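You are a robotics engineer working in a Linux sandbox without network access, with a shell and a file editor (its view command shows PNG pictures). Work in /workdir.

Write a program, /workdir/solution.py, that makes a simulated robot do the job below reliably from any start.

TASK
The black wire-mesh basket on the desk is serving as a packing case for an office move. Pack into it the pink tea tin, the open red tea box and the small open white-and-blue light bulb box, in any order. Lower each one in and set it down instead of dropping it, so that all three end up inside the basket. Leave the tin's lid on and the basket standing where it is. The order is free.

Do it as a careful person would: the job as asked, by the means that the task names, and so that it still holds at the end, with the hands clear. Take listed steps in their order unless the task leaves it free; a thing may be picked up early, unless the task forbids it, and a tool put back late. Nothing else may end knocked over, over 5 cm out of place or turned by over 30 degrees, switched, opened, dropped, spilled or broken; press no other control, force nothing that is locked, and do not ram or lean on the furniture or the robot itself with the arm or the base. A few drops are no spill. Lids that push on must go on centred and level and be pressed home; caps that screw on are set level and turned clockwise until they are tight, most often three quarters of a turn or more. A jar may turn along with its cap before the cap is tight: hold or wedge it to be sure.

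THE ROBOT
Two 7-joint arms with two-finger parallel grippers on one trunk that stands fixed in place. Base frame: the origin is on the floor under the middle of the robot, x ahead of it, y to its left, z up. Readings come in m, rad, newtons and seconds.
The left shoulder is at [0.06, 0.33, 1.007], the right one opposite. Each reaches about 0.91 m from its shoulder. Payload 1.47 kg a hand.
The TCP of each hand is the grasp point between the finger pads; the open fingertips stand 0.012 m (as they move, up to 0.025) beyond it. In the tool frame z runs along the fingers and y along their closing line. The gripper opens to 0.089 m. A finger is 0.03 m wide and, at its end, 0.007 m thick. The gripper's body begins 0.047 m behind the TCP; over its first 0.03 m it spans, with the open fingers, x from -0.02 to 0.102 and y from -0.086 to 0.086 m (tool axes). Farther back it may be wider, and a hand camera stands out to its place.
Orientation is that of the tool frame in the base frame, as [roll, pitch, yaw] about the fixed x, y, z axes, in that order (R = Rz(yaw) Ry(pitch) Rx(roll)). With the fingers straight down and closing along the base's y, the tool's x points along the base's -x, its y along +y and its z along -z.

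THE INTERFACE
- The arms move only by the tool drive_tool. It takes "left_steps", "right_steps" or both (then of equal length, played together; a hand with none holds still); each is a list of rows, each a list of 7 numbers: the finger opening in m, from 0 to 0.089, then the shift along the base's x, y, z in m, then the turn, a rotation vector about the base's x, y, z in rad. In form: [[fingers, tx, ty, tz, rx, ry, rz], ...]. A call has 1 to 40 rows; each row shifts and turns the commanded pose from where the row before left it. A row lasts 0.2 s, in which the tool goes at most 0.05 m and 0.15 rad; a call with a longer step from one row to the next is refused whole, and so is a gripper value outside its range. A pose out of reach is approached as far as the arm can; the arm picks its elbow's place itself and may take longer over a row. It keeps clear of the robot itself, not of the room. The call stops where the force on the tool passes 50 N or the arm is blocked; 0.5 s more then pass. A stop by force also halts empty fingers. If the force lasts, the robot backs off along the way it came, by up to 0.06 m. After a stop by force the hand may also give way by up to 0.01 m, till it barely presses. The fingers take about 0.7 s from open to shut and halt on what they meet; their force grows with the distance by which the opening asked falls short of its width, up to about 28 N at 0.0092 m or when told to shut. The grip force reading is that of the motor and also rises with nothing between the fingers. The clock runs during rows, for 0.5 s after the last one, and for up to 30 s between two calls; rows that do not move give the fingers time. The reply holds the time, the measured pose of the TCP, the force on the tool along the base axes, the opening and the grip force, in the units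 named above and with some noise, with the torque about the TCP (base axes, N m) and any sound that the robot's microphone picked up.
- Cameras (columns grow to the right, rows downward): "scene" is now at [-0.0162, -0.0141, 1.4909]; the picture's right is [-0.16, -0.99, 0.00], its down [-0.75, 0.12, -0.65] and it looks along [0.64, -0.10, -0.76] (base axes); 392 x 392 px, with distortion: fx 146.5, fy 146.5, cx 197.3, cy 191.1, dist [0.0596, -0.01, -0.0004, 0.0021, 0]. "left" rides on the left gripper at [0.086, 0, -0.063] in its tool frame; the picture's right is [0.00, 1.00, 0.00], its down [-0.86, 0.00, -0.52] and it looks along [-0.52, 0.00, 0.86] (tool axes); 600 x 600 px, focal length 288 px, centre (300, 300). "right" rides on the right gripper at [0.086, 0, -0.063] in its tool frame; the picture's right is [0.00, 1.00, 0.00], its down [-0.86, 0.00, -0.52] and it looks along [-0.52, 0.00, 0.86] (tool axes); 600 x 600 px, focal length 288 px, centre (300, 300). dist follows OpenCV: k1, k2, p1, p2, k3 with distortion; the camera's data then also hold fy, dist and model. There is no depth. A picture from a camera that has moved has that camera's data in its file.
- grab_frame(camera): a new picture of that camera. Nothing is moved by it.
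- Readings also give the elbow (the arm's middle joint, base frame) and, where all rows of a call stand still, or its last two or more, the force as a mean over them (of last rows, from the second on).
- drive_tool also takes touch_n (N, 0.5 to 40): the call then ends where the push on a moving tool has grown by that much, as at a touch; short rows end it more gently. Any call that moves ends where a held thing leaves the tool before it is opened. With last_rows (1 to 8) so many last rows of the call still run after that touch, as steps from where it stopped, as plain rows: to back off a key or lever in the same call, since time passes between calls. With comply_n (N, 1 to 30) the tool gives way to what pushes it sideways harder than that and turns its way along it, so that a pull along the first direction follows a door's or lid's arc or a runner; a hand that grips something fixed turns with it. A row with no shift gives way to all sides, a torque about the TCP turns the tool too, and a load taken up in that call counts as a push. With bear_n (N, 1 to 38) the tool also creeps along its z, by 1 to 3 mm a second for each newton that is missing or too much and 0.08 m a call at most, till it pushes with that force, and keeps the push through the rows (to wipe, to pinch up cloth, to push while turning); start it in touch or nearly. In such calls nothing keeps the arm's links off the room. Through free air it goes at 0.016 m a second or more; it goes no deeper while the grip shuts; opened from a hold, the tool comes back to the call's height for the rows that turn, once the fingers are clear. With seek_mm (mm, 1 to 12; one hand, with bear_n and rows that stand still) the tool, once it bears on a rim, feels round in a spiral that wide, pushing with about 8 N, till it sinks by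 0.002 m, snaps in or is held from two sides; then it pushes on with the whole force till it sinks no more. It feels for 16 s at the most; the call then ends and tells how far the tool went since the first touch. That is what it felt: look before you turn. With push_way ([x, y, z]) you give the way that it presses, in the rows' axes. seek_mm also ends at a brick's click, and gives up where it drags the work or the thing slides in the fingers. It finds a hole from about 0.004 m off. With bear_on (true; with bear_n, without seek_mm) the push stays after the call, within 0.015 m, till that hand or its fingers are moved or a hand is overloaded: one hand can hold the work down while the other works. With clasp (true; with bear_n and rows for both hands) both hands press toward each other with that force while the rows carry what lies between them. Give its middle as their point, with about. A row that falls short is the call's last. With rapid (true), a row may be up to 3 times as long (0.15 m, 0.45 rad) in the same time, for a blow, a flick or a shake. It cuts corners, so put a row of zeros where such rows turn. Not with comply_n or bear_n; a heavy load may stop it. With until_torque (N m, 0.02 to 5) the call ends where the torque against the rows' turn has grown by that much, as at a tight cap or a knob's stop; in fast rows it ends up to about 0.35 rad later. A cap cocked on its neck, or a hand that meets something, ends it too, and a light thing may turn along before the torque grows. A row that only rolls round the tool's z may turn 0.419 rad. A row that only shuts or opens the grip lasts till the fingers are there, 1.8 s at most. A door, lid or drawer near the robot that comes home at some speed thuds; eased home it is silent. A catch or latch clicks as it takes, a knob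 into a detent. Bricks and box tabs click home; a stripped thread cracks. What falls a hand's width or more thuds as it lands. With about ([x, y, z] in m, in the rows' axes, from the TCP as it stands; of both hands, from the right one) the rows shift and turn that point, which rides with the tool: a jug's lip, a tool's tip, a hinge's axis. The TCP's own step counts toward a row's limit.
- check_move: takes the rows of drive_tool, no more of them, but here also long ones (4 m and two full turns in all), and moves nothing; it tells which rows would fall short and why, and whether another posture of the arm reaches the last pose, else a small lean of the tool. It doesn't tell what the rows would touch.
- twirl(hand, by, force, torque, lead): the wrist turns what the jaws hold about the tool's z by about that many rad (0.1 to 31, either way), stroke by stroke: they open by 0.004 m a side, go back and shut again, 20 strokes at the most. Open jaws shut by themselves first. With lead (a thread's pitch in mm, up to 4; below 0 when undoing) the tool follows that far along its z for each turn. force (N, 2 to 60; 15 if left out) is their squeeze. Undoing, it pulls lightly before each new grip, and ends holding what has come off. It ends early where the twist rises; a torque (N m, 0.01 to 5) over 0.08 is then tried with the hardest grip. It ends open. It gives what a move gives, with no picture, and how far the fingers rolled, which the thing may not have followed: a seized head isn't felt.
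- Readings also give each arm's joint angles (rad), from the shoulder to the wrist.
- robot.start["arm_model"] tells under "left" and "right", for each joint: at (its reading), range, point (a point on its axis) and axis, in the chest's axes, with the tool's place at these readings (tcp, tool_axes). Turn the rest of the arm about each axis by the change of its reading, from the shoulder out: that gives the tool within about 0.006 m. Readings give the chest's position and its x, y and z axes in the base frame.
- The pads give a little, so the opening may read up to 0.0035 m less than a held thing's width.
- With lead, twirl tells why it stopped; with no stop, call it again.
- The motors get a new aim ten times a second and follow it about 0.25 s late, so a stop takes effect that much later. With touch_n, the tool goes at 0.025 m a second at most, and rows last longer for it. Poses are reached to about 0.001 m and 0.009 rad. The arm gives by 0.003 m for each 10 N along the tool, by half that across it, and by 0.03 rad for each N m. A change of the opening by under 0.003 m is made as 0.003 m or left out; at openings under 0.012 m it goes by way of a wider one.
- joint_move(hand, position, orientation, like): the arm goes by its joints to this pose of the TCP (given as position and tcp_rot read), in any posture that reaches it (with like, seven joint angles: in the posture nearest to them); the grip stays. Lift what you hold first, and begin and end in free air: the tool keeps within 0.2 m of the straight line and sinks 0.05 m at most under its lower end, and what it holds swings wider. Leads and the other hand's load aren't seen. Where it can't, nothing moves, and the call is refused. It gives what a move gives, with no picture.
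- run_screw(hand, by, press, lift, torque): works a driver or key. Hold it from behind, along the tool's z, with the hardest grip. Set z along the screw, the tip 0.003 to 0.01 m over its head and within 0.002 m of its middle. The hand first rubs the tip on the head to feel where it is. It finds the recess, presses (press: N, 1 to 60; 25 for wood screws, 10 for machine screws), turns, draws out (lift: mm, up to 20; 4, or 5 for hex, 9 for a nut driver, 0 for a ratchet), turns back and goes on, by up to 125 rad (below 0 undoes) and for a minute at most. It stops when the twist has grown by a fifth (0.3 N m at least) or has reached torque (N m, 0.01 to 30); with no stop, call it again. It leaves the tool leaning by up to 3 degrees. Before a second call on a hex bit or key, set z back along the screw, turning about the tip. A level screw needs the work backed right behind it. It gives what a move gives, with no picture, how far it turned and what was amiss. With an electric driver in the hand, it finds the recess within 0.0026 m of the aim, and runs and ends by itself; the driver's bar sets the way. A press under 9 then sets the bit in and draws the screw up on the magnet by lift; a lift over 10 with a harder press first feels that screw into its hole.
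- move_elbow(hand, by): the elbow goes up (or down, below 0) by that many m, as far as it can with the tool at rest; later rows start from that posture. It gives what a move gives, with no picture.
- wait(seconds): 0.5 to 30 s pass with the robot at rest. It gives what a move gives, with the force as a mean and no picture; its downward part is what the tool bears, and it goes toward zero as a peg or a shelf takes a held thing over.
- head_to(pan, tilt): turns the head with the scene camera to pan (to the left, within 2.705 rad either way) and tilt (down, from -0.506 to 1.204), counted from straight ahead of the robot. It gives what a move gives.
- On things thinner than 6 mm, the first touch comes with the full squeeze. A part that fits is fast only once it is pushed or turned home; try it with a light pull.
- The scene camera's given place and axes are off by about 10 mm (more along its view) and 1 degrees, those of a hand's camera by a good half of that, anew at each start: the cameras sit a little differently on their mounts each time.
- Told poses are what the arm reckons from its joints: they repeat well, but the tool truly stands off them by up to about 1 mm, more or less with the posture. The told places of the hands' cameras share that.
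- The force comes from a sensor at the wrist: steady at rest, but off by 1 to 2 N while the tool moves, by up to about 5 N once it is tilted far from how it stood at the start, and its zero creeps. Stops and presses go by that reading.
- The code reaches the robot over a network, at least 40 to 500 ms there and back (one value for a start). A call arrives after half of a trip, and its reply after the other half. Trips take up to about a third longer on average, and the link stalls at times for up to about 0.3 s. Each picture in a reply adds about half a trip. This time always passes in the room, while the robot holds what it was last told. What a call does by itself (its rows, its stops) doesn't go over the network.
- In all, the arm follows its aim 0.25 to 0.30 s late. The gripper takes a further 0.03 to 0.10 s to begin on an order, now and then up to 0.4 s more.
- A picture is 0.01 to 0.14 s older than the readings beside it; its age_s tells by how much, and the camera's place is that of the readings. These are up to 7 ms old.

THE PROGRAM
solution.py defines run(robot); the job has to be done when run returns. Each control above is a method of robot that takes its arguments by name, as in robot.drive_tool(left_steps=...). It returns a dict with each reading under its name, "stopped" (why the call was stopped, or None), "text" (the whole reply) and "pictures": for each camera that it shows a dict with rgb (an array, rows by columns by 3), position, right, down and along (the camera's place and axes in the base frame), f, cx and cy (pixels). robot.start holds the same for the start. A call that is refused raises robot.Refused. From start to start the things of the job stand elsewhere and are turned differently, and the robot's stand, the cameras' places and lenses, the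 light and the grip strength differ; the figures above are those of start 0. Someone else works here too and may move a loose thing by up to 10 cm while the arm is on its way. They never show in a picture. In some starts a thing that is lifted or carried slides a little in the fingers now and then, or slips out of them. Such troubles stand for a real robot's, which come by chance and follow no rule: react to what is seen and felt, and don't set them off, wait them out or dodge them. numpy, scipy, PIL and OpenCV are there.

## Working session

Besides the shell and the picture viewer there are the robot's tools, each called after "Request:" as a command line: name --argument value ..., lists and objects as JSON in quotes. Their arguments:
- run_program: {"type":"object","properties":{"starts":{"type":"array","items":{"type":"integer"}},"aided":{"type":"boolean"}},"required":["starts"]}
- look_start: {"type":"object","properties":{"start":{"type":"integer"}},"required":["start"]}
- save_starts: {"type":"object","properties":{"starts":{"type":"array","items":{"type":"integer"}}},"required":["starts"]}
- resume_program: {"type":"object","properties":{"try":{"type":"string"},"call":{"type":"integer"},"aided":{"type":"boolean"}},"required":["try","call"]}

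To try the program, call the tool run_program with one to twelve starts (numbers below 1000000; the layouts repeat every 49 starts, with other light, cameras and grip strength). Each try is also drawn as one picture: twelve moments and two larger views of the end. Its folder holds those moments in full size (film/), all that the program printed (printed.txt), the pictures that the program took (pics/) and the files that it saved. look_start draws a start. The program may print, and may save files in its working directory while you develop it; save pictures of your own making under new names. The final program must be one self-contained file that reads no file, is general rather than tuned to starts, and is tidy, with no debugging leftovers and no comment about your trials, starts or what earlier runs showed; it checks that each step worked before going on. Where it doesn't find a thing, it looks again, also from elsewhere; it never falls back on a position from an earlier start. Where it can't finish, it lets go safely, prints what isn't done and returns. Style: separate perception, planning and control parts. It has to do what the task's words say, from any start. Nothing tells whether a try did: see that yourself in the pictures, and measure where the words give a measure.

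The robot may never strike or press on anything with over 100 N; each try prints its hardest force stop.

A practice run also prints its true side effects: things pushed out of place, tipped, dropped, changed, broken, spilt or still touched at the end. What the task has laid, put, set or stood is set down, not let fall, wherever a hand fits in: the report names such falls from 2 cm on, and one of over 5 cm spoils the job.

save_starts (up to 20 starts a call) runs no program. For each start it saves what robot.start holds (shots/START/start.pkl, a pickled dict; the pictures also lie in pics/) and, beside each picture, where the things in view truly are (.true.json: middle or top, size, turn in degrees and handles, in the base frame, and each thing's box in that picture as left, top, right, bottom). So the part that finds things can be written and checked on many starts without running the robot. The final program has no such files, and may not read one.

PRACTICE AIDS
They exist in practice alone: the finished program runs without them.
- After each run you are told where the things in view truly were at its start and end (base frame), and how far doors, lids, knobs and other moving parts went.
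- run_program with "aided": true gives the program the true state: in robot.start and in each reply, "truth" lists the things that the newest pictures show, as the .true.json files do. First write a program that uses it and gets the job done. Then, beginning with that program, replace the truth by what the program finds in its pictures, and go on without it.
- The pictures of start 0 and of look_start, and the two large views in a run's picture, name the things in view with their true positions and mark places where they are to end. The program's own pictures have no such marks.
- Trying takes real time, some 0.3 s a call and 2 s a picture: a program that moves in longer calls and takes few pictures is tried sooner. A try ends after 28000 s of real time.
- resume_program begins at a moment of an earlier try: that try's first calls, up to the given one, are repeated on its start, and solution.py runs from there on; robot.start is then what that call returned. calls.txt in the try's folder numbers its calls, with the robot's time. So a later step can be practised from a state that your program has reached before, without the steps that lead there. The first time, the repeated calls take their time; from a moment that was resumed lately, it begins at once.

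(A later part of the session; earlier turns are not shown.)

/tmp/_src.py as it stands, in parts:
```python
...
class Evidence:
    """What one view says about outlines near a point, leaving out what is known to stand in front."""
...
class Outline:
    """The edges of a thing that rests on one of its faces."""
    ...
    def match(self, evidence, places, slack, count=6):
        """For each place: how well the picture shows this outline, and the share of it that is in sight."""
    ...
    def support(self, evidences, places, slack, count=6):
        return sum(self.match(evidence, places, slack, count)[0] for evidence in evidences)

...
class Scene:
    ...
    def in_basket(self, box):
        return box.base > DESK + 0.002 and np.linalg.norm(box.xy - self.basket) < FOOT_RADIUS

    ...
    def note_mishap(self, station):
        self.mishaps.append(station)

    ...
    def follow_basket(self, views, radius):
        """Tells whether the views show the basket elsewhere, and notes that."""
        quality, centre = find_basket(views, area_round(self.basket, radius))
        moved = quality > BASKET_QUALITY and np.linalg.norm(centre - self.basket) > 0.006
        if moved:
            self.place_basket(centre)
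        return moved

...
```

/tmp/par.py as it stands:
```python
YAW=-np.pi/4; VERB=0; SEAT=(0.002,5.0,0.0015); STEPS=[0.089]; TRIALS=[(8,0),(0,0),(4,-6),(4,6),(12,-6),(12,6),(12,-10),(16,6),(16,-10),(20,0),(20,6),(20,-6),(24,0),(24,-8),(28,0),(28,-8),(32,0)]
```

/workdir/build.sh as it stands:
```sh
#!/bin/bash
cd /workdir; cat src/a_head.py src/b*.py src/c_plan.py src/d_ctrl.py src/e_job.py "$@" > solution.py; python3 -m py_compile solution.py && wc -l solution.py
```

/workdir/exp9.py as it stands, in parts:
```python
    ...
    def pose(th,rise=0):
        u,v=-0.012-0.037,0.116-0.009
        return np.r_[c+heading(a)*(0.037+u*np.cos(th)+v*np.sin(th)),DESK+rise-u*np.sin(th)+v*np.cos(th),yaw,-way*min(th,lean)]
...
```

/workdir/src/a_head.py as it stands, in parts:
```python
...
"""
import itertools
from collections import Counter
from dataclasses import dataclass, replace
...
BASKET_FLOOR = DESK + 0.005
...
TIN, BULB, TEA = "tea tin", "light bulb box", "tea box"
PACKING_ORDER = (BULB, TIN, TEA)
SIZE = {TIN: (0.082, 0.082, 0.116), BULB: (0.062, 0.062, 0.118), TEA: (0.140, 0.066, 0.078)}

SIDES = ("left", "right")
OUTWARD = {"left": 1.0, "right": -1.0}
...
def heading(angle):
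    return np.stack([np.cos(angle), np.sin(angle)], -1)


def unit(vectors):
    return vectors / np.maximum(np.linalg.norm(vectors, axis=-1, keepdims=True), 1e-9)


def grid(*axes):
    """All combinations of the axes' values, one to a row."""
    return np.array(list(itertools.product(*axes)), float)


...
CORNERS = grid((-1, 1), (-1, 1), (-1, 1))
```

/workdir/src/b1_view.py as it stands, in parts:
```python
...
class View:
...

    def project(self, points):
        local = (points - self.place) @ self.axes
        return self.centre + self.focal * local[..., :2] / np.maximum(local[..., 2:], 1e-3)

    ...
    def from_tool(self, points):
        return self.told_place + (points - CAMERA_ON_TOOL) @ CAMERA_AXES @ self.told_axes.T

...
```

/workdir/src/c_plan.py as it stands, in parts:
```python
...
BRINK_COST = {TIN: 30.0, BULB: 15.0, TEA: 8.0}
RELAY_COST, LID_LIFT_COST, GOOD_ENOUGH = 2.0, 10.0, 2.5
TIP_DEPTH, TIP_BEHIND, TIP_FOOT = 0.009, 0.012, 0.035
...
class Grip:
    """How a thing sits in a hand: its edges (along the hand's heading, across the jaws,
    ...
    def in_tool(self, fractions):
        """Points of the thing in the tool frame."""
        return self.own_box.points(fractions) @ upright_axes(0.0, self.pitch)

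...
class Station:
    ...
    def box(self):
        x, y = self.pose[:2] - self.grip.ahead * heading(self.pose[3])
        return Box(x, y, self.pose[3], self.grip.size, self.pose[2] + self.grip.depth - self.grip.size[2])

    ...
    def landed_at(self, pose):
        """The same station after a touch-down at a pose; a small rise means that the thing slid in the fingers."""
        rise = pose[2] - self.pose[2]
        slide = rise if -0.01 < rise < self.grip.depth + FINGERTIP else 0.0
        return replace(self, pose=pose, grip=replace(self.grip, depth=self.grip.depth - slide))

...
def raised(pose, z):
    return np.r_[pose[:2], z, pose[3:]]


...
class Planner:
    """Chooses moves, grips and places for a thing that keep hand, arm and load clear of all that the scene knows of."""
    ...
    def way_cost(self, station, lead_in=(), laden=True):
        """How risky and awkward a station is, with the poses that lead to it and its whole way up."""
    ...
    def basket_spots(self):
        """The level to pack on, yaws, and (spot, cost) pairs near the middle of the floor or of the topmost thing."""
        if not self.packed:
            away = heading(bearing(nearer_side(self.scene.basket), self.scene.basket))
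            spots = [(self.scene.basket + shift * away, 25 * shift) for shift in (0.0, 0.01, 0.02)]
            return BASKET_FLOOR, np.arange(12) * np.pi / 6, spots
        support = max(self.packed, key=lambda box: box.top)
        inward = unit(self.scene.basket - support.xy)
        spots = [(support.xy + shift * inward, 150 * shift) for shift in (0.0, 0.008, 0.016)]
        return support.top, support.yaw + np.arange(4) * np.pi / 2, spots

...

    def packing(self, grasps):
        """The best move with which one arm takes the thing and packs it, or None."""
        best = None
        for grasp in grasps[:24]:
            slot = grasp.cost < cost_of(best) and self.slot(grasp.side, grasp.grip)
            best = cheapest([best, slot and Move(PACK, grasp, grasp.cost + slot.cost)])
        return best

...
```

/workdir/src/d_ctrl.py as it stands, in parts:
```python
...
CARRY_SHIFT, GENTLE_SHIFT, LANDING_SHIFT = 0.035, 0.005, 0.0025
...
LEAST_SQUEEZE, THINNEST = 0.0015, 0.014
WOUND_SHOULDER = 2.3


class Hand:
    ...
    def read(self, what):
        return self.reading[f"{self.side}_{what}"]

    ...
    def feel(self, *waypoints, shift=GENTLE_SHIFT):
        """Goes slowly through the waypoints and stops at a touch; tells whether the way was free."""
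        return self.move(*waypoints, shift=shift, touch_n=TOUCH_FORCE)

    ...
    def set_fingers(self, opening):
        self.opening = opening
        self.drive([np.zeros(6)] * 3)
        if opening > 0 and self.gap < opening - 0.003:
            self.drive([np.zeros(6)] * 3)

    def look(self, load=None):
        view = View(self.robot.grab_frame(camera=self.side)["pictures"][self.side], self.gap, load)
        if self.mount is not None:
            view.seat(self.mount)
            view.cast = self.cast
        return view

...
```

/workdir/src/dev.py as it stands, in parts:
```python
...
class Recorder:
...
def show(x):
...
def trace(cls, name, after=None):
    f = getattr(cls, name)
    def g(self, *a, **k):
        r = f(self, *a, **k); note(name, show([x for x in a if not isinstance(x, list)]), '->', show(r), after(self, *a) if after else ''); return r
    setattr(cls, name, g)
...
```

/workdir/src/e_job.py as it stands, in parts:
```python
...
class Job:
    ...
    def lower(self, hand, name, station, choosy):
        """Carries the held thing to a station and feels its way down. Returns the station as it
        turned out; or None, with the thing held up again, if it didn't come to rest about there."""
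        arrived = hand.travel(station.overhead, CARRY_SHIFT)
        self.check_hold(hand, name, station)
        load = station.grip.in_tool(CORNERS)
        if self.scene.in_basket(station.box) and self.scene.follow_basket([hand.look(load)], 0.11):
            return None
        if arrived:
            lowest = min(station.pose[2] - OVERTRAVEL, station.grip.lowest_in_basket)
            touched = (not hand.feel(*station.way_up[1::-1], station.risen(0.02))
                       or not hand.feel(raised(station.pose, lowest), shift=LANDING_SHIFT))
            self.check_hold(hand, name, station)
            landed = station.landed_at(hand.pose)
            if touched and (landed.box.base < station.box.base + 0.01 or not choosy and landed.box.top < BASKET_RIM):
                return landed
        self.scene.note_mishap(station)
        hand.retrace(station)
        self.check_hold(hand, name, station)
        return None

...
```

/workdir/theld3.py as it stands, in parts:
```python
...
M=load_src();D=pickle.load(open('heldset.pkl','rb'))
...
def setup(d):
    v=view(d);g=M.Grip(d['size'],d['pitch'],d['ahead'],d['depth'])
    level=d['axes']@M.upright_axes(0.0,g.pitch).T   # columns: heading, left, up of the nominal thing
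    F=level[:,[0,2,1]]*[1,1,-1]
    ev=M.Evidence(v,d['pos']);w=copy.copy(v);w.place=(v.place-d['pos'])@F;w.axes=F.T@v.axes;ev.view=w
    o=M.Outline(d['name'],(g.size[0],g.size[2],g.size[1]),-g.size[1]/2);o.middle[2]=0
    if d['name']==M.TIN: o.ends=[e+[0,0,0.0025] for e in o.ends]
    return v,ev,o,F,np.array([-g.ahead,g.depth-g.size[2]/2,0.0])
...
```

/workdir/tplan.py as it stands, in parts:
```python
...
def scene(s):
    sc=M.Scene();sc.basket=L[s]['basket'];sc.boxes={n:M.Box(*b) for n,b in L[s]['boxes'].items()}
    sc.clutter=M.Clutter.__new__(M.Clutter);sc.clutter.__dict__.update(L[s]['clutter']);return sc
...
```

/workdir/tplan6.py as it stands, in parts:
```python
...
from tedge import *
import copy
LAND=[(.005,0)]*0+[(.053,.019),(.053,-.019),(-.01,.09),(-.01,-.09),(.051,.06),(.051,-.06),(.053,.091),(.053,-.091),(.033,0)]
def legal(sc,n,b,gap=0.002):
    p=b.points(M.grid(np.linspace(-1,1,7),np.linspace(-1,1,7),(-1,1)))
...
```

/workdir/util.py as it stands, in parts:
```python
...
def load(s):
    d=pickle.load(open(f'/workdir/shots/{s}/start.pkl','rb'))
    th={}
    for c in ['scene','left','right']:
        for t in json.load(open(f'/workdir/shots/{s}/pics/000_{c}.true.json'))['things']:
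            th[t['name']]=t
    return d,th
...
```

```bash
cd /workdir && cat src/b3_find.py src/b4_scene.py src/dev.py; cat theld3.py theld5.py
```

```text
WORK_AREA = ((0.34, 0.86), (-0.85, 0.85))


def area_round(xy, radius):
    return tuple((max(middle - radius, low), min(middle + radius, high))
                 for middle, (low, high) in zip(xy, WORK_AREA))


def within(area, xy):
    return all(low <= value <= high for value, (low, high) in zip(xy, area))


def best_apart(places, scores, count, spacing=0.03):
    """The best-scoring places that are not next to a better one."""
    chosen = []
    while len(chosen) < count and len(places):
        chosen.append(places[np.argmax(scores)])
        far = np.linalg.norm(places[:, :2] - chosen[-1][:2], axis=1) > spacing
        places, scores = places[far], scores[far]
    return chosen


def resting_sizes(name):
    """A thing's edges for each face that it can rest on, its own foot first."""
    long, short, high = SIZE[name]
    return list(dict.fromkeys([(long, short, high), (max(long, high), min(long, high), short), (high, short, long)]))


def looks_like(name, colours):
    solid, pink, red, views = colours.T
    own = {TIN: pink > 0.15, TEA: (red > 0.025) & (pink < 0.25), BULB: (pink < 0.12) & (red < 0.04)}[name]
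    return own & (solid > 0.72) & (views > 0.9)


def candidates(name, views, area, base, known, basket):
    """Fits (quality, box) of a thing on a level within an area, over all its resting faces."""
    cells = plane_points(area, 0.01, 0.0).reshape(-1, 3)
    inside = np.linalg.norm(cells[:, :2] - basket, axis=1) - FOOT_RADIUS
    cells = cells[inside > 0.025 if base == DESK else inside < -0.02]
    for box in known:
        cells = cells[box.distance(cells + [0, 0, base + 0.03]) > 0.02]
    if not len(cells):
        return []
    overview = [Evidence(view, np.r_[view.place[:2] + 0.15, base], basket=basket) for view in views]
    found = []
    for size in resting_sizes(name):
        outline = Outline(name, size, base)
        slim = Outline(name, (min(size[:2]) * 0.8,) * 2 + size[2:], base)
        spots = cells[slim.colours(overview, cells)[:, 0] > 0.6]
        period = np.pi / 2 if size[0] == size[1] else np.pi
        yaws = np.arange(0, period, 0.018 / size[0])
        places = (spots[:, None] + yaws[:, None] * [0, 0, 1]).reshape(-1, 3)
        places = places[looks_like(name, outline.colours(overview, places))]
        if not len(places):
            continue
        match, sight = np.sum([outline.match(evidence, places, 0.004, 3) for evidence in overview], 0)
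        for place in best_apart(places, match / (sight + 1), 3):
            close = [Evidence(view, outline.box(place).middle, known, basket) for view in views]
            close = [evidence for evidence in close if outline.match(evidence, place[None], 0.004)[1] > 0.2]
            if close:
                place = outline.settle(close, place)
                quality, sight = outline.quality(close, place)
                if sight > 1.2 and looks_like(name, outline.colours(close, place[None])):
                    found.append((quality, outline.box(place)))
    return sorted(found, key=lambda fit: -fit[0])


def basket_match(evidence, centres, slack, count=48):
    """For each centre: how well the picture shows the basket's rim and foot, and the share in sight."""
    match, sight = 0.0, 0.0
    for radius, z, weight in BASKET_RINGS:
        points = ring(centres, radius, z, count)
        pixels = evidence.view.project(points)
        normals = unit((np.roll(pixels, 1, -2) - np.roll(pixels, -1, -2))[..., ::-1] * [1, -1])
        edge, _, visible = evidence.along(pixels, normals, slack)
        match, sight = match + weight * edge.mean(-1), sight + weight * visible.mean(-1)
    return match, sight


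BASKET_RINGS = ((0.129, BASKET_RIM - 0.002, 0.3), (0.124, BASKET_RIM - 0.002, 0.3), (0.1085, DESK + 0.027, 0.4))


def find_basket(views, area):
    """(quality, centre) of the best fit of the basket within an area."""
    evidences = [Evidence(view, np.r_[view.place[:2] + 0.1, BASKET_RIM - 0.1]) for view in views]
    centres = plane_points(area, 0.008).reshape(-1, 3)[:, :2]
    for stride in (0.004, 0.002, 0.001, 0.0005):
        match, sight = np.sum([basket_match(e, centres, max(stride, 0.001), 24 if stride > 0.002 else 96)
                               for e in evidences], 0)
        best = np.argmax(match)
        centre, quality = centres[best], match[best] / (sight[best] + 0.2)
        centres = centre + stride / 2 * grid(*[np.arange(-3, 4)] * 2)
    return quality, centre


def find_desk_edge(views):
    """(x at y = 0, slope) of the desk's near edge."""
    evidences = [Evidence(view, np.r_[view.place[:2], DESK]) for view in views]
    lines = grid(np.arange(0.28, 0.52, 0.003), np.arange(-0.15, 0.151, 0.006))
    y = np.linspace(-0.7, 0.7, 36)
    points = np.stack(np.broadcast_arrays(lines[:, :1] + lines[:, 1:] * y, y, DESK), -1)
    score = 0.0
    for evidence in evidences:
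        pixels = evidence.view.project(points)
        normals = unit(np.gradient(pixels, axis=1)[..., ::-1] * [1, -1])
        normals *= np.sign(((evidence.view.project(points + [0.01, 0, 0]) - pixels) * normals).sum(-1, keepdims=True))
        edge, step, _ = evidence.along(pixels, normals, 0.003)
        score = score + (edge + step).sum(1)
    return lines[np.argmax(score)]


class Clutter:
    """How high the rest of the desk's things stand: all space through which no view saw wood.
    Dim wood tells nothing, as it may be a reflection on something glossy."""
    AREA, STEP = ((0.30, 0.98), (-0.95, 0.95)), 0.01

    def __init__(self, views, basket, boxes):
        self.edge = find_desk_edge(views)
        levels = np.arange(DESK, BASKET_RIM, 0.02)
        points = np.stack([plane_points(self.AREA, self.STEP, z) for z in levels])
        clear, covered = np.zeros((2, *points.shape[:-1]), bool)
        for view in views:
            mask = Evidence(view, np.r_[basket, DESK], basket=basket).mask
            view.blank(mask, ring(basket, FOOT_RADIUS + 0.012, DESK + 0.015, 24))
            for box in boxes:
                view.blank(mask, box.points(CORNERS))
            pixels = view.project(points)
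            landing = view.place + (points - view.place) * (view.place[2] - DESK) / (view.place[2] - points[..., 2:])
            telling = (pick(mask, pixels) > 0) & (self.inland(landing) > 0.01)
            solid, brightness = (pick(blur(layer, 1.5), pixels) for layer in (view.colours[..., 0], view.tones[0]))
            wood = telling & (solid < 0.6)
            clear |= wood & (brightness > np.median(brightness[0][wood[0]]) - 0.4)
            covered |= telling & ~wood
        taken = np.cumprod(covered & ~clear, axis=0)
        self.height = DESK + 0.02 * ndimage.maximum_filter(ndimage.median_filter(taken.sum(0), 3), 3)
        self.margin = self.STEP * ndimage.distance_transform_edt(taken[0] == 0)

    def inland(self, points):
        """How far points lie beyond the desk's near edge."""
        return points[..., 0] - self.edge[0] - self.edge[1] * points[..., 1]

    def lookup(self, table, points):
        cells = [(points[..., i] - self.AREA[i][0]) / self.STEP for i in (0, 1)]
        return ndimage.map_coordinates(table, cells, order=1, mode="nearest")

    def dip(self, points):
        """How deep points lie under the top of the clutter."""
        return np.maximum(self.lookup(self.height, points) + 0.01 - points[..., 2], 0)

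    def bare_round(self, spots):
        """Radius of the bare desk round each spot."""
        return self.lookup(self.margin, spots)


SURE_QUALITY, FAIR_QUALITY, BASKET_QUALITY, LEAST_QUALITY, GLIMPSE_QUALITY = 0.88, 0.70, 0.55, 0.48, 0.38
SAME_PLACE = 0.015


class Scene:
    """What is known of the desk: the basket's centre, a box for each thing that was found, and the clutter."""

    def __init__(self):
        self.basket, self.clutter = None, None
        self.boxes = {}
        self.lookalikes = {}
        self.mishaps = []

    def in_basket(self, box):
        return box.base > DESK + 0.002 and np.linalg.norm(box.xy - self.basket) < FOOT_RADIUS

    def is_covered(self, box):
        return self.in_basket(box) and any(other.base > box.top - 0.02 for other in self.boxes.values())

    def others(self, name):
        return [box for other, box in self.boxes.items() if other != name]

    def note_mishap(self, station):
        self.mishaps.append(station)

    def mishaps_near(self, side, pose):
        return sum(station.side == side and np.all(np.abs(station.pose - pose) < (0.012, 0.012, 0.02, 0.3, 0.1))
                   for station in self.mishaps)

    def survey(self, views, least):
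        """Takes in views of the whole desk."""
        quality, centre = find_basket(views, WORK_AREA)
        if quality > BASKET_QUALITY:
            self.place_basket(centre)
            self.review(views, WORK_AREA, least)
            self.clutter = self.clutter or Clutter(views, self.basket, self.boxes.values())

    def place_basket(self, centre):
        """Notes where the basket stands; its contents are taken to have gone along."""
        for name, box in self.boxes.items():
            if self.in_basket(box):
                x, y = box.xy + centre - self.basket
                self.boxes[name] = replace(box, x=x, y=y)
        self.basket = centre

    def follow_basket(self, views, radius):
        """Tells whether the views show the basket elsewhere, and notes that."""
        quality, centre = find_basket(views, area_round(self.basket, radius))
        moved = quality > BASKET_QUALITY and np.linalg.norm(centre - self.basket) > 0.006
        if moved:
            self.place_basket(centre)
        return moved

    def review(self, views, area, least):
        """Checks the things known within an area against new views, and seeks there those that are missing.
        A packed thing that the views don't show may just be covered, and is kept."""
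        doubtful = [name for name, box in list(self.boxes.items())
                    if within(area, box.xy) and not self.is_covered(box) and not self.refit(name, views)]
        self.boxes = {name: box for name, box in self.boxes.items() if name not in doubtful or self.in_basket(box)}
        for name in (TIN, TEA, BULB):
            if name not in self.boxes:
                self.seek(name, views, area, least)
            elif name in doubtful:
                self.seek(name, views, area_round(self.basket, FOOT_RADIUS), least)

    def seek(self, name, views, area, least):
        """Seeks a thing on the desk and, once it has been seen before, in the basket."""
        others = self.others(name)
        levels = [DESK]
        if name in self.lookalikes:
            levels += [BASKET_FLOOR] + [box.top for box in others if self.in_basket(box)]
        fits = [(quality - 0.2 * any(np.linalg.norm(box.xy - xy) < 0.03 for xy in self.lookalikes.get(name, ())), box)
                for base in levels for quality, box in candidates(name, views, area, base, others, self.basket)]
        quality, best = max(fits, key=lambda fit: fit[0], default=(0.0, None))
        if quality >= least:
            self.boxes[name] = best
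            self.lookalikes.setdefault(name, [box.xy for _, box in fits if np.linalg.norm(box.xy - best.xy) > 0.12])

    def fitting(self, name, views):
        """A known thing's outline, the views' evidence about it, and its place."""
        box = self.boxes[name]
        evidences = [Evidence(view, box.middle, self.others(name), self.basket) for view in views]
        return Outline(name, box.size, box.base), evidences, np.array([box.x, box.y, box.yaw])

    def glimpses(self, name, views):
        """Whether close views, which hold only a part of a thing, agree with its known place."""
        outline, evidences, known = self.fitting(name, views)
        return outline.quality(evidences, outline.settle(evidences, known, (0.002, 0.001)))[0] > GLIMPSE_QUALITY

    def locate(self, name, views):
        """Where the views best show a thing near its known place: box, distance from that place, quality."""
        outline, evidences, known = self.fitting(name, views)
        place = outline.settle(evidences, known)
        steps = np.arange(-0.11, 0.111, 0.004)
        around = place + grid(steps, steps, (0,))
        rival = outline.settle(evidences, around[np.argmax(outline.support(evidences, around, 0.003, 4))])
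        here, there = outline.support(evidences, np.array([place, rival]), 0.001, 16)
        place = rival if there > here + 0.1 else place
        return outline.box(place), np.linalg.norm((place - known)[:2]), outline.quality(evidences, place)[0]

    def refit(self, name, views, leeway=SAME_PLACE):
        """Brings a thing's box up to date, if the views show it about where it was thought to be."""
        box, distance, quality = self.locate(name, views)
        confirmed = distance < leeway and quality > LEAST_QUALITY
        if confirmed:
            self.boxes[name] = box
        return confirmed

    def moved_neighbour(self, name, views):
        """The name of a thing on the desk near this one that the views clearly show out of its place, or None."""
        for other, box in self.boxes.items():
            if other != name and not self.in_basket(box) and np.linalg.norm(box.xy - self.boxes[name].xy) < 0.3:
                _, distance, quality = self.locate(other, views)
                if distance > SAME_PLACE and quality > SURE_QUALITY:
                    return other
        return None


# ---- development recorder
import pickle, traceback, time as _time
class Recorder:
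    def __init__(s, robot):
        s.r = robot; s.start = robot.start; s.Refused = robot.Refused; s.log = [('start', {}, s.strip(robot.start))]; s.t = 0; s.truth = {}
    def strip(s, r):
        r = dict(r)
        if 'pictures' in r: r['pictures'] = {c: {k: v for k, v in p.items() if k != 'rgb'} for c, p in r['pictures'].items()}
        return r
    def __getattr__(s, n):
        def f(**k):
            r = getattr(s.r, n)(**k); s.log.append((n, k, s.strip(r))); s.t = r.get('time') or s.t
            if 'truth' in r and n == 'grab_frame': s.truth.update({t['name']: t for t in r['truth']})
            if n == 'joint_move': note('UNWIND', k['hand'], np.round(s.log[-2][2].get(k['hand'] + '_joint angles', 0), 2), '->', np.round(r[k['hand'] + '_joint angles'], 2))
            if r.get('stopped') and 'changed by as much' not in r['stopped']: note('STOP', r['stopped'][:150])
            for l in r.get('text', '').split('\n'):
                if l.startswith('heard') or 'short' in l: note(l[:200])
            return r
        return f
def note(*a): print(f'{REC.t:6.1f} #{len(REC.log)-1}', *a, file=DEV)
def show(x):
    if isinstance(x, Box): return f'Box({x.x:.3f},{x.y:.3f},{np.degrees(x.yaw):.0f},h{x.size[2]},b{x.base:.3f})'
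    if isinstance(x, Station): return f'{x.side}{np.round(x.pose,3)} d{x.grip.depth:.4f} a{x.grip.ahead:.3f} cost{x.cost:.1f}'
    if isinstance(x, Move): return f'{x.kind} tw{x.twist:.2f} c{x.cost:.1f} '+show(x.grasp)
    if isinstance(x, Hand): return f'{x.side}@{np.round(x.position,3)} gap{x.gap}'
    if isinstance(x, (list, tuple)): return '[' + ','.join(map(show, x)) + ']'
    if isinstance(x, View): return 'v'
    if isinstance(x, (float, np.ndarray)): return str(np.round(x, 3))
    return str(x)
def err(sc, n):
    if n not in sc.boxes: return 'nobox'
    b = sc.boxes[n]; t = REC.truth.get(n)
    return show(b) + (f" err{np.round((b.xy-t['centre'][:2])*1000)} tilt{t['tilt']} z{t['centre'][2]}" if t else '')
def trace(cls, name, after=None):
    f = getattr(cls, name)
    def g(self, *a, **k):
        r = f(self, *a, **k); note(name, show([x for x in a if not isinstance(x, list)]), '->', show(r), after(self, *a) if after else ''); return r
    setattr(cls, name, g)
trace(Scene, 'refit', lambda s, n, *a: err(s, n)); trace(Scene, 'seek', lambda s, n, *a: err(s, n)); trace(Scene, 'survey', lambda s, *a: show(s.basket))
trace(Scene, 'follow_basket', lambda s, *a: show(s.basket)); trace(Job, 'next_move'); trace(Job, 'lower'); trace(Job, 'close_on'); trace(Job, 'tip'); trace(Scene, 'locate'); trace(Job, 'put_back'); trace(Scene, 'glimpses')
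_cand = candidates
def candidates(*a):
    r = _cand(*a); note('  cand', a[0], round(a[3], 3), show(r[:4])); return r
_sb = Setback.__init__
def _init(s, what, spot): note('SETBACK', what, show(spot)); _sb(s, what, spot)
Setback.__init__ = _init
_run = run
def run(robot):
    global REC, DEV
    REC = Recorder(robot); DEV = open('dev.txt', 'w', buffering=1)
    try: _run(REC)
    except Exception: print(traceback.format_exc()[-900:])
    finally: pickle.dump(REC.log, open('log.pkl', 'wb'))
import pickle,copy,sys,numpy as np,cv2
from lib import load_src
from scipy.spatial.transform import Rotation as R
M=load_src();D=pickle.load(open('heldset.pkl','rb'))
def view(d):
    pic=dict(d['pic']);pic['rgb']=cv2.imread(d['file'])[...,::-1].copy();v=M.View(pic,d['gap']);v.seat(d['cal'][0]);v.cast=d['cal'][1];return v
def setup(d):
    v=view(d);g=M.Grip(d['size'],d['pitch'],d['ahead'],d['depth'])
    level=d['axes']@M.upright_axes(0.0,g.pitch).T   # columns: heading, left, up of the nominal thing
    F=level[:,[0,2,1]]*[1,1,-1]
    ev=M.Evidence(v,d['pos']);w=copy.copy(v);w.place=(v.place-d['pos'])@F;w.axes=F.T@v.axes;ev.view=w
    o=M.Outline(d['name'],(g.size[0],g.size[2],g.size[1]),-g.size[1]/2);o.middle[2]=0
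    if d['name']==M.TIN: o.ends=[e+[0,0,0.0025] for e in o.ends]
    return v,ev,o,F,np.array([-g.ahead,g.depth-g.size[2]/2,0.0])
def fit(d):
    v,ev,o,F,nom=setup(d)
    tr=nom+M.grid(np.arange(-0.016,0.0161,0.002),np.arange(-0.03,0.0061,0.002),np.arange(-0.24,0.241,0.04))
    p=o.settle([ev],tr[np.argmax(o.support([ev],tr,0.0015,6))],(0.001,0.0004))
    return p,nom,o.quality([ev],p),o.quality([ev],nom),F,(v,ev,o)
if __name__=='__main__':
    res=[]
    for d in D:
        p,nom,q,q0,F,_=fit(d);t=d['truth']
        if t:
            tr=(np.array(t['centre'])-d['pos'])@F
            up=[F@[np.cos(p[2]),np.sin(p[2]),0]*s for s in(1,-1)] if d['name']==M.TIN else [F@[-np.sin(p[2]),np.cos(p[2]),0]]
            te=min(abs(np.degrees(np.arccos(u[2]))-t['tilt']) for u in up)
            res.append((d['name'],d['file'],*((p-nom)*[1000,1000,57.3]),*((p[:2]-tr[:2])*1000),te,q[0],q[1],q0[0],d['pitch']))
    pickle.dump(res,open('/tmp/res.pkl','wb'))
    for n in M.SIZE:
        r=np.array([x[2:] for x in res if x[0]==n]);print(n,len(r))
        for j,l in enumerate('dx dz da ex ez etilt q sight q0'.split()): print('  ',l,np.round(np.percentile(r[:,j],[0,5,25,50,75,95,100]),2))
from theld3 import *
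T=[d for d in D if d['name']==M.TIN and d['truth']]
S=[setup(d) for d in T]
steps=M.grid(np.arange(-0.018,0.0181,0.002),np.arange(-0.02,0.0021,0.002),np.arange(-0.24,0.241,0.04))
def trial(outl,prior,norm,verbose=False):
    M.OUTLINES[M.TIN,False]=outl+(0.0,);E=[]
    for d,(v,ev,_,F,nom) in zip(T,S):
        o=M.Outline(M.TIN,(0.116,0.082,0.082),-0.041)
        m,s=o.match(ev,nom+steps,0.001,8)
        sc=(m/(s+0.1) if norm else m)-prior*np.linalg.norm(steps*[1,1,0.05],axis=1)
        p=nom+steps[np.argmax(sc)];tr=(np.array(d['truth']['centre'])-d['pos'])@F
        up=[F@[np.cos(p[2]),np.sin(p[2]),0]*s for s in(1,-1)];te=min(abs(np.degrees(np.arccos(u[2]))-d['truth']['tilt']) for u in up)
        E.append((*((p[:2]-tr[:2])*1000),te,(tr[0]-nom[0])*1000,d['pitch'],np.degrees(p[2])))
    E=np.array(E);print(outl,prior,norm,'ex',np.round(np.percentile(E[:,0],[0,2,16,50,84,98,100]),1),'ez',np.round(np.percentile(E[:,1],[2,50,98]),1),'et',np.round(np.percentile(E[:,2],[50,90,100]),1),'n>4',(abs(E[:,0])>4).sum())
    return E
if __name__=='__main__':
    for outl in((0.116,0.004,0.007,0.004),(0.113,0.004,0.007,0.004),(0.113,0.003,0.007,0.003),(0.113,0.003,0.0055,0.003)):
        for prior,norm in((0,0),(8,0),(8,1),(16,1)): E=trial(outl,prior,norm)
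    print('true dx',np.round(np.percentile(E[:,3],[0,2,16,50,84,98,100]),1))
```

```bash
cd /workdir && cat devx/topple.py; cat mkexp.sh; cat devx/rel.py; cat tout.py tslip.py; ls runs 2>/dev/null | tail -3; ls | head -100 | tr '\n' ' '
```

```text
def run(robot):
    out = open('exp.txt', 'w', buffering=1)
    hand = Hand(robot, 'right'); hand.opening = 0.0
    hand.pose = np.r_[hand.position, 1.519, 0.0]
    def truth():
        T = {}
        for c in ('scene', 'right'): T.update({t['name']: t for t in robot.grab_frame(camera=c)['truth']})
        return T
    T = truth(); bulb = np.array(T['light bulb box']['centre'][:2])
    yaw = np.pi / 2 + YAW
    hand.move([*bulb, 1.0, yaw, 0])
    for d, tilt in TRIALS:
        hand.move([*hand.position[:2], 0.96, yaw, np.radians(tilt)], shift=0.02)
        t = truth()['tea tin']; target = hand.position[:2] + bulb - d / 1000 * heading(yaw) - t['centre'][:2]
        hand.move([*target, 0.945, yaw, np.radians(tilt)], shift=0.02)
        hand.feel([*target, 0.90, yaw, np.radians(tilt)], shift=LANDING_SHIFT)
        z0 = hand.position[2]
        def st(tag):
            T = truth(); print('     ', tag, hand.position, hand.read('wrist_force'), hand.read('wrist_torque'), [(T[n]['centre'], T[n]['tilt']) for n in ('waste paper basket', 'light bulb box', 'tea tin')], file=out)
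        if VERB:
            st('touch')
            for i in range(6):
                hand.move(hand.pose - [0, 0, 0.001, 0, 0]); hand.drive([np.zeros(6)] * 3); st('step')
        if SEAT:
            hand.set_fingers(hand.gap - SEAT[0]); g = hand.read('gripper_force')
            hand.move(hand.pose - [0, 0, 0.015, 0, 0], shift=SEAT[2], touch_n=SEAT[1])
            print('   grip', g, 'z0', z0, end=' ', file=out)
        z = hand.position[2]; f = hand.read('wrist_force')[2]; b = truth()['tea tin']
        for g in STEPS: hand.set_fingers(g)
        hand.move([*target, 0.99, yaw, 0], shift=0.012)
        T = truth(); t = T['tea tin']; bulb2 = np.array(T['light bulb box']['centre'][:2]) if 'light bulb box' in T else bulb
        print(d, tilt, 'z', z, 'f', f, 'before', round((bulb - b['centre'][:2]) @ heading(yaw) * 1000), b['tilt'], b['centre'][2], 'after', round((bulb - t['centre'][:2]) @ heading(yaw) * 1000), t['tilt'], t['centre'][2], 'bulb moved', np.round((bulb2 - bulb) * 1000), file=out)
        bulb = bulb2
        if t['centre'][2] < 0.9: break
        hand.move([*t['centre'][:2], 0.99, yaw, 0], [*t['centre'][:2], 0.921, yaw, 0], shift=0.015)
        hand.set_fingers(0.0)
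#!/bin/bash
cd /workdir; echo "$1" > /tmp/par.py; ./build.sh devx/topple.py /tmp/par.py

def _truth(tag):
    note('TRUTH', tag, ' | '.join(f"{n} {t['centre']} yaw{t['yaw']} tilt{t['tilt']} {t['foot_top_z']}" for n, t in REC.truth.items() if n in ('tea tin', 'light bulb box', 'tea box') and np.linalg.norm(np.array(t['centre'][:2]) - JOB.scene.basket) < 0.12))
_let_go = Job.let_go
def _lg(self, hand, name, station):
    global JOB
    JOB = self
    inside = self.scene.in_basket(station.box)
    if inside: REC.grab_frame(camera='scene'); hand.look(); _truth('before ' + name)
    try: _let_go(self, hand, name, station)
    finally:
        if inside: _truth('after ' + name)
Job.let_go = _lg
import pickle,glob,sys,numpy as np
for f in sorted(glob.glob('runs/*/log.pkl')):
    run=f.split('/')[1]
    if not any(run.startswith(p) for p in sys.argv[1:]): continue
    L=pickle.load(open(f,'rb'));T={};t0=p0=None
    for i,(n,k,r) in enumerate(L):
        if n in('grab_frame','start'): T.update({t['name']:t for t in r.get('truth',[])})
        if n!='drive_tool': continue
        s='left' if 'left_steps' in k else 'right';rows=np.array(k[s+'_steps'])
        if not rows[:,1:].any(): t0=r['time'];p0=np.array(r[s+'_position'])
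        if 'left the tool' in (r['stopped'] or ''):
            name=min(('tea tin','tea box','light bulb box'),key=lambda m:np.linalg.norm(np.array(T[m]['centre'][:2])-p0[:2]) if T[m]['centre'][2]<1.0 else 0)
            after=[t for n2,k2,r2 in L[i:i+10] if n2=='grab_frame' for t in r2.get('truth',[]) if t['name']==name]
            p=np.array(r[s+'_position']);print(run,name,f"t {r['time']-t0:.1f} rise {p[2]-p0[2]:.2f} side {np.linalg.norm((p-p0)[:2]):.2f}",after and f"-> {np.linalg.norm(np.array(after[0]['centre'][:2])-p[:2]):.2f} away tilt {after[0]['tilt']} z {after[0]['centre'][2]}")
import glob,re,sys
for f in sorted(glob.glob('/workdir/runs/*/dev.txt')):
    run=f.split('/')[-2]
    if not any(run.startswith(p) for p in sys.argv[1:]): continue
    out=[]
    for l in open(f):
        m=re.search(r'lower \[.*gap([\d.]+),([a-z ]+),.*? d([\d.]+) a.*\] -> (None|.* d(-?[\d.e-]+) a)',l)
        if m: out.append(f"{m[2].split()[-1 if 'tin' in m[2] else -2]}{'L' if 'tin' in m[2] and float(m[1])<0.078 else ''}:"+('none' if m[4]=='None' else f"{(float(m[3])-float(m[5]))*1000:.0f}"))
        m=re.search(r'SETBACK the (.*) slipped',l)
        if m: out.append(m[1].split()[-1 if 'tin' in m[1] else -2]+':OUT')
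        if 'heard: pop' in l: out.append('POP')
    print(run,' '.join(out))
037_start596
038_start596
039_start596
__pycache__ build.sh cal.py cal2.pkl devx ds.py ds2.py e_stub.py exp1.py exp2.py exp3.py exp4.py exp5.py exp6.py exp7.py exp8.py exp9.py explib.py fk.py held.pkl heldset.pkl layouts.pkl lib.py mkexp.sh mkheld.py mkscenes.py mock0.py mont.py mounts.pkl old par.sh pics runs runs.py scenes0.pkl scenes1.pkl shots solution.py src start0 summ.py t1.py t2.py t3.py t4.py tarm.py tarm2.py tc5.py tclut.py tclut2.py tclut3.py tclut4.py tcol.py tcom.py tedge.py tfind.py tfit.py theld.py theld2.py theld3.py theld4.py theld5.py theld6.py theld7.py theld8.py tlast.py tlast2.py tlie.py tmarg.py tmem.py tmoved.py tout.py tout2.py tover.py tplan.py tplan2.py tplan3.py tplan4.py tplan5.py tplan6.py tq1.py tq2.py tq3.py tring.py trk.py tshape.py tslip.py ttop.py tunused.py util.py varm.py viz 
```

```bash
cd /workdir && cp -r src old/src_v6 && python3 - <<'E'
import re
def sub(f,a,b):
    s=open(f).read(); assert s.count(a)==1,(f,a,s.count(a)); open(f,'w').write(s.replace(a,b))
sub('src/a_head.py','import itertools\n','import copy\nimport itertools\n')
sub('src/b1_view.py','''    def project(self, points):
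''','''    def in_frame(self, origin, axes):
        """The same view in another frame, with the load left uncovered."""
        view = copy.copy(self)
        view.place, view.told_place = (self.place - origin) @ axes, (self.told_place - origin) @ axes
        view.axes, view.told_axes, view.load = axes.T @ self.axes, axes.T @ self.told_axes, None
        return view

    def project(self, points):
''')
sub('src/b3_find.py','''def basket_match(''','''def tin_slide(view):
    """How far the lying tin in the hand has slid lengthwise from the view's load. It may also have sunk and tilted."""
    outline = Outline(TIN, SIZE[TIN][::-1], 0.0)
    corners = view.from_tool(view.load)
    along, up = unit(corners[[4, 1]] - corners[0])
    axes = np.stack([along, up, np.cross(along, up)], 1)
    evidence = Evidence(view.in_frame(corners.mean(0) - axes @ outline.middle, axes), outline.middle)
    slips = grid(np.linspace(-0.02, 0.02, 21), np.linspace(-0.02, 0.002, 12), np.linspace(-0.24, 0.24, 13))
    unlikely = 8 * np.linalg.norm(slips * (1, 1, 0.05), axis=1)
    return slips[np.argmax(outline.match(evidence, slips, 0.001, 8)[0] - unlikely), 0]


def basket_match(''')
sub('src/c_plan.py','''    def packing(self, grasps):
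''','''    def recentred(self, station, slide):
        """A station for a thing that has slid along the hand's heading, making up for as much as there is room for."""
        grip = replace(station.grip, ahead=station.grip.ahead - slide)
        back = np.r_[slide * heading(station.pose[3]), 0, 0, 0]
        options = [replace(station, grip=grip, pose=station.pose - share * back,
                           cost=OFF_CENTRE_COST * (1 - share) * abs(slide)) for share in np.linspace(0, 1, 5)]
        return min(options, key=lambda option: option.cost + self.way_cost(option))

    def packing(self, grasps):
''')
sub('src/c_plan.py','(support.xy + shift * inward, 150 * shift)','(support.xy + shift * inward, OFF_CENTRE_COST * shift)')
sub('src/c_plan.py','RELAY_COST, LID_LIFT_COST, GOOD_ENOUGH = 2.0, 10.0, 2.5','RELAY_COST, LID_LIFT_COST, OFF_CENTRE_COST, GOOD_ENOUGH = 2.0, 10.0, 150.0, 2.5')
sub('src/d_ctrl.py','WOUND_SHOULDER = 2.3\n','EASY_SQUEEZE, BEDDING_TRAVEL = 0.002, 0.012\nWOUND_SHOULDER = 2.3\n')
sub('src/d_ctrl.py','''    def look(self, load=None):
''','''    def bed_down(self):
        """Eases the grip on a thing that has touched down and presses lightly, so that it comes to lie flat."""
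        self.set_fingers(self.gap - EASY_SQUEEZE)
        self.feel(raised(self.pose, self.pose[2] - BEDDING_TRAVEL), shift=LANDING_SHIFT)

    def look(self, load=None):
''')
sub('src/e_job.py','''        load = station.grip.in_tool(CORNERS)
        if self.scene.in_basket(station.box) and self.scene.follow_basket([hand.look(load)], 0.11):
            return None
''','''        if self.scene.in_basket(station.box):
            view = hand.look(station.grip.in_tool(CORNERS))
            if self.scene.follow_basket([view], 0.11):
                return None
            if name == TIN:
                station = Planner(self.scene, name).recentred(station, tin_slide(view))
''')
sub('src/e_job.py','''                return landed
        self.scene.note_mishap(station)
''','''                if station.box.base > BASKET_FLOOR + 0.01:
                    hand.bed_down()
                return station.landed_at(hand.pose)
        self.scene.note_mishap(station)
''')
sub('src/dev.py',"_cand = candidates\n","trace(Planner, 'recentred'); trace(Hand, 'bed_down', lambda s: show(s))\n_cand = candidates\n")
E
./build.sh && cat > theld9.py <<'E'
from theld3 import *
import time
T=[d for d in D if d['name']==M.TIN and d['truth']];E=[]
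t=time.time()
for d in T:
    v,ev,o,F,nom=setup(d);g=M.Grip(d['size'],d['pitch'],d['ahead'],d['depth'])
    v=view(d);v.load=g.in_tool(M.CORNERS)
    s=M.tin_slide(v);tr=(np.array(d['truth']['centre'])-d['pos'])@F
    E.append((s*1000,(tr[0]-nom[0])*1000))
E=np.array(E);print(len(E),(time.time()-t)/len(E))
print('err',np.round(np.percentile(E[:,0]-E[:,1],[0,2,16,50,84,98,100]),1),'true',np.round(np.percentile(E[:,1],[0,2,16,50,84,98,100]),1))
print(np.round(E[abs(E).max(1)>4.5],1).tolist())
E
python3 theld9.py
```

```text
1586 solution.py
103 0.09140770643660166
err [-8.9 -8.3 -2.7 -0.3  1.6  3.7  5. ] true [-12.8  -8.7  -3.3   0.1   2.6   4.9   7.4]
[[-6.0, -6.7], [-8.0, 0.3], [-10.0, -1.1], [-6.0, -8.7], [-6.0, -6.2], [2.0, 4.5], [-6.0, -8.4], [-6.0, 0.7], [-4.0, -4.8], [-6.0, -3.3], [-4.0, -4.9], [-6.0, -8.8], [-6.0, -4.8], [2.0, 5.5], [-4.0, -6.6], [-6.0, 2.6], [-4.0, -5.3], [-10.0, -12.8], [4.0, 7.4], [-2.0, 4.9], [-2.0, -6.0]]
```

```bash
cd /workdir && python3 - <<'E'
def sub(f,a,b):
    s=open(f).read(); assert s.count(a)==1,(f,a,s.count(a)); open(f,'w').write(s.replace(a,b))
sub('src/a_head.py','TEA: (0.140, 0.066, 0.078)}\n','TEA: (0.140, 0.066, 0.078)}\nLYING_TIN = SIZE[TIN][::-1]\n')
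sub('src/b3_find.py','Outline(TIN, SIZE[TIN][::-1], 0.0)','Outline(TIN, LYING_TIN, 0.0)')
sub('src/e_job.py','if name == TIN:\n                station','if station.grip.size == LYING_TIN:\n                station')
E
./build.sh && python3 tunused.py; ./build.sh src/dev.py devx/rel.py
```

```text
1587 solution.py
unused []
attrs set()
long []
1656 solution.py
```

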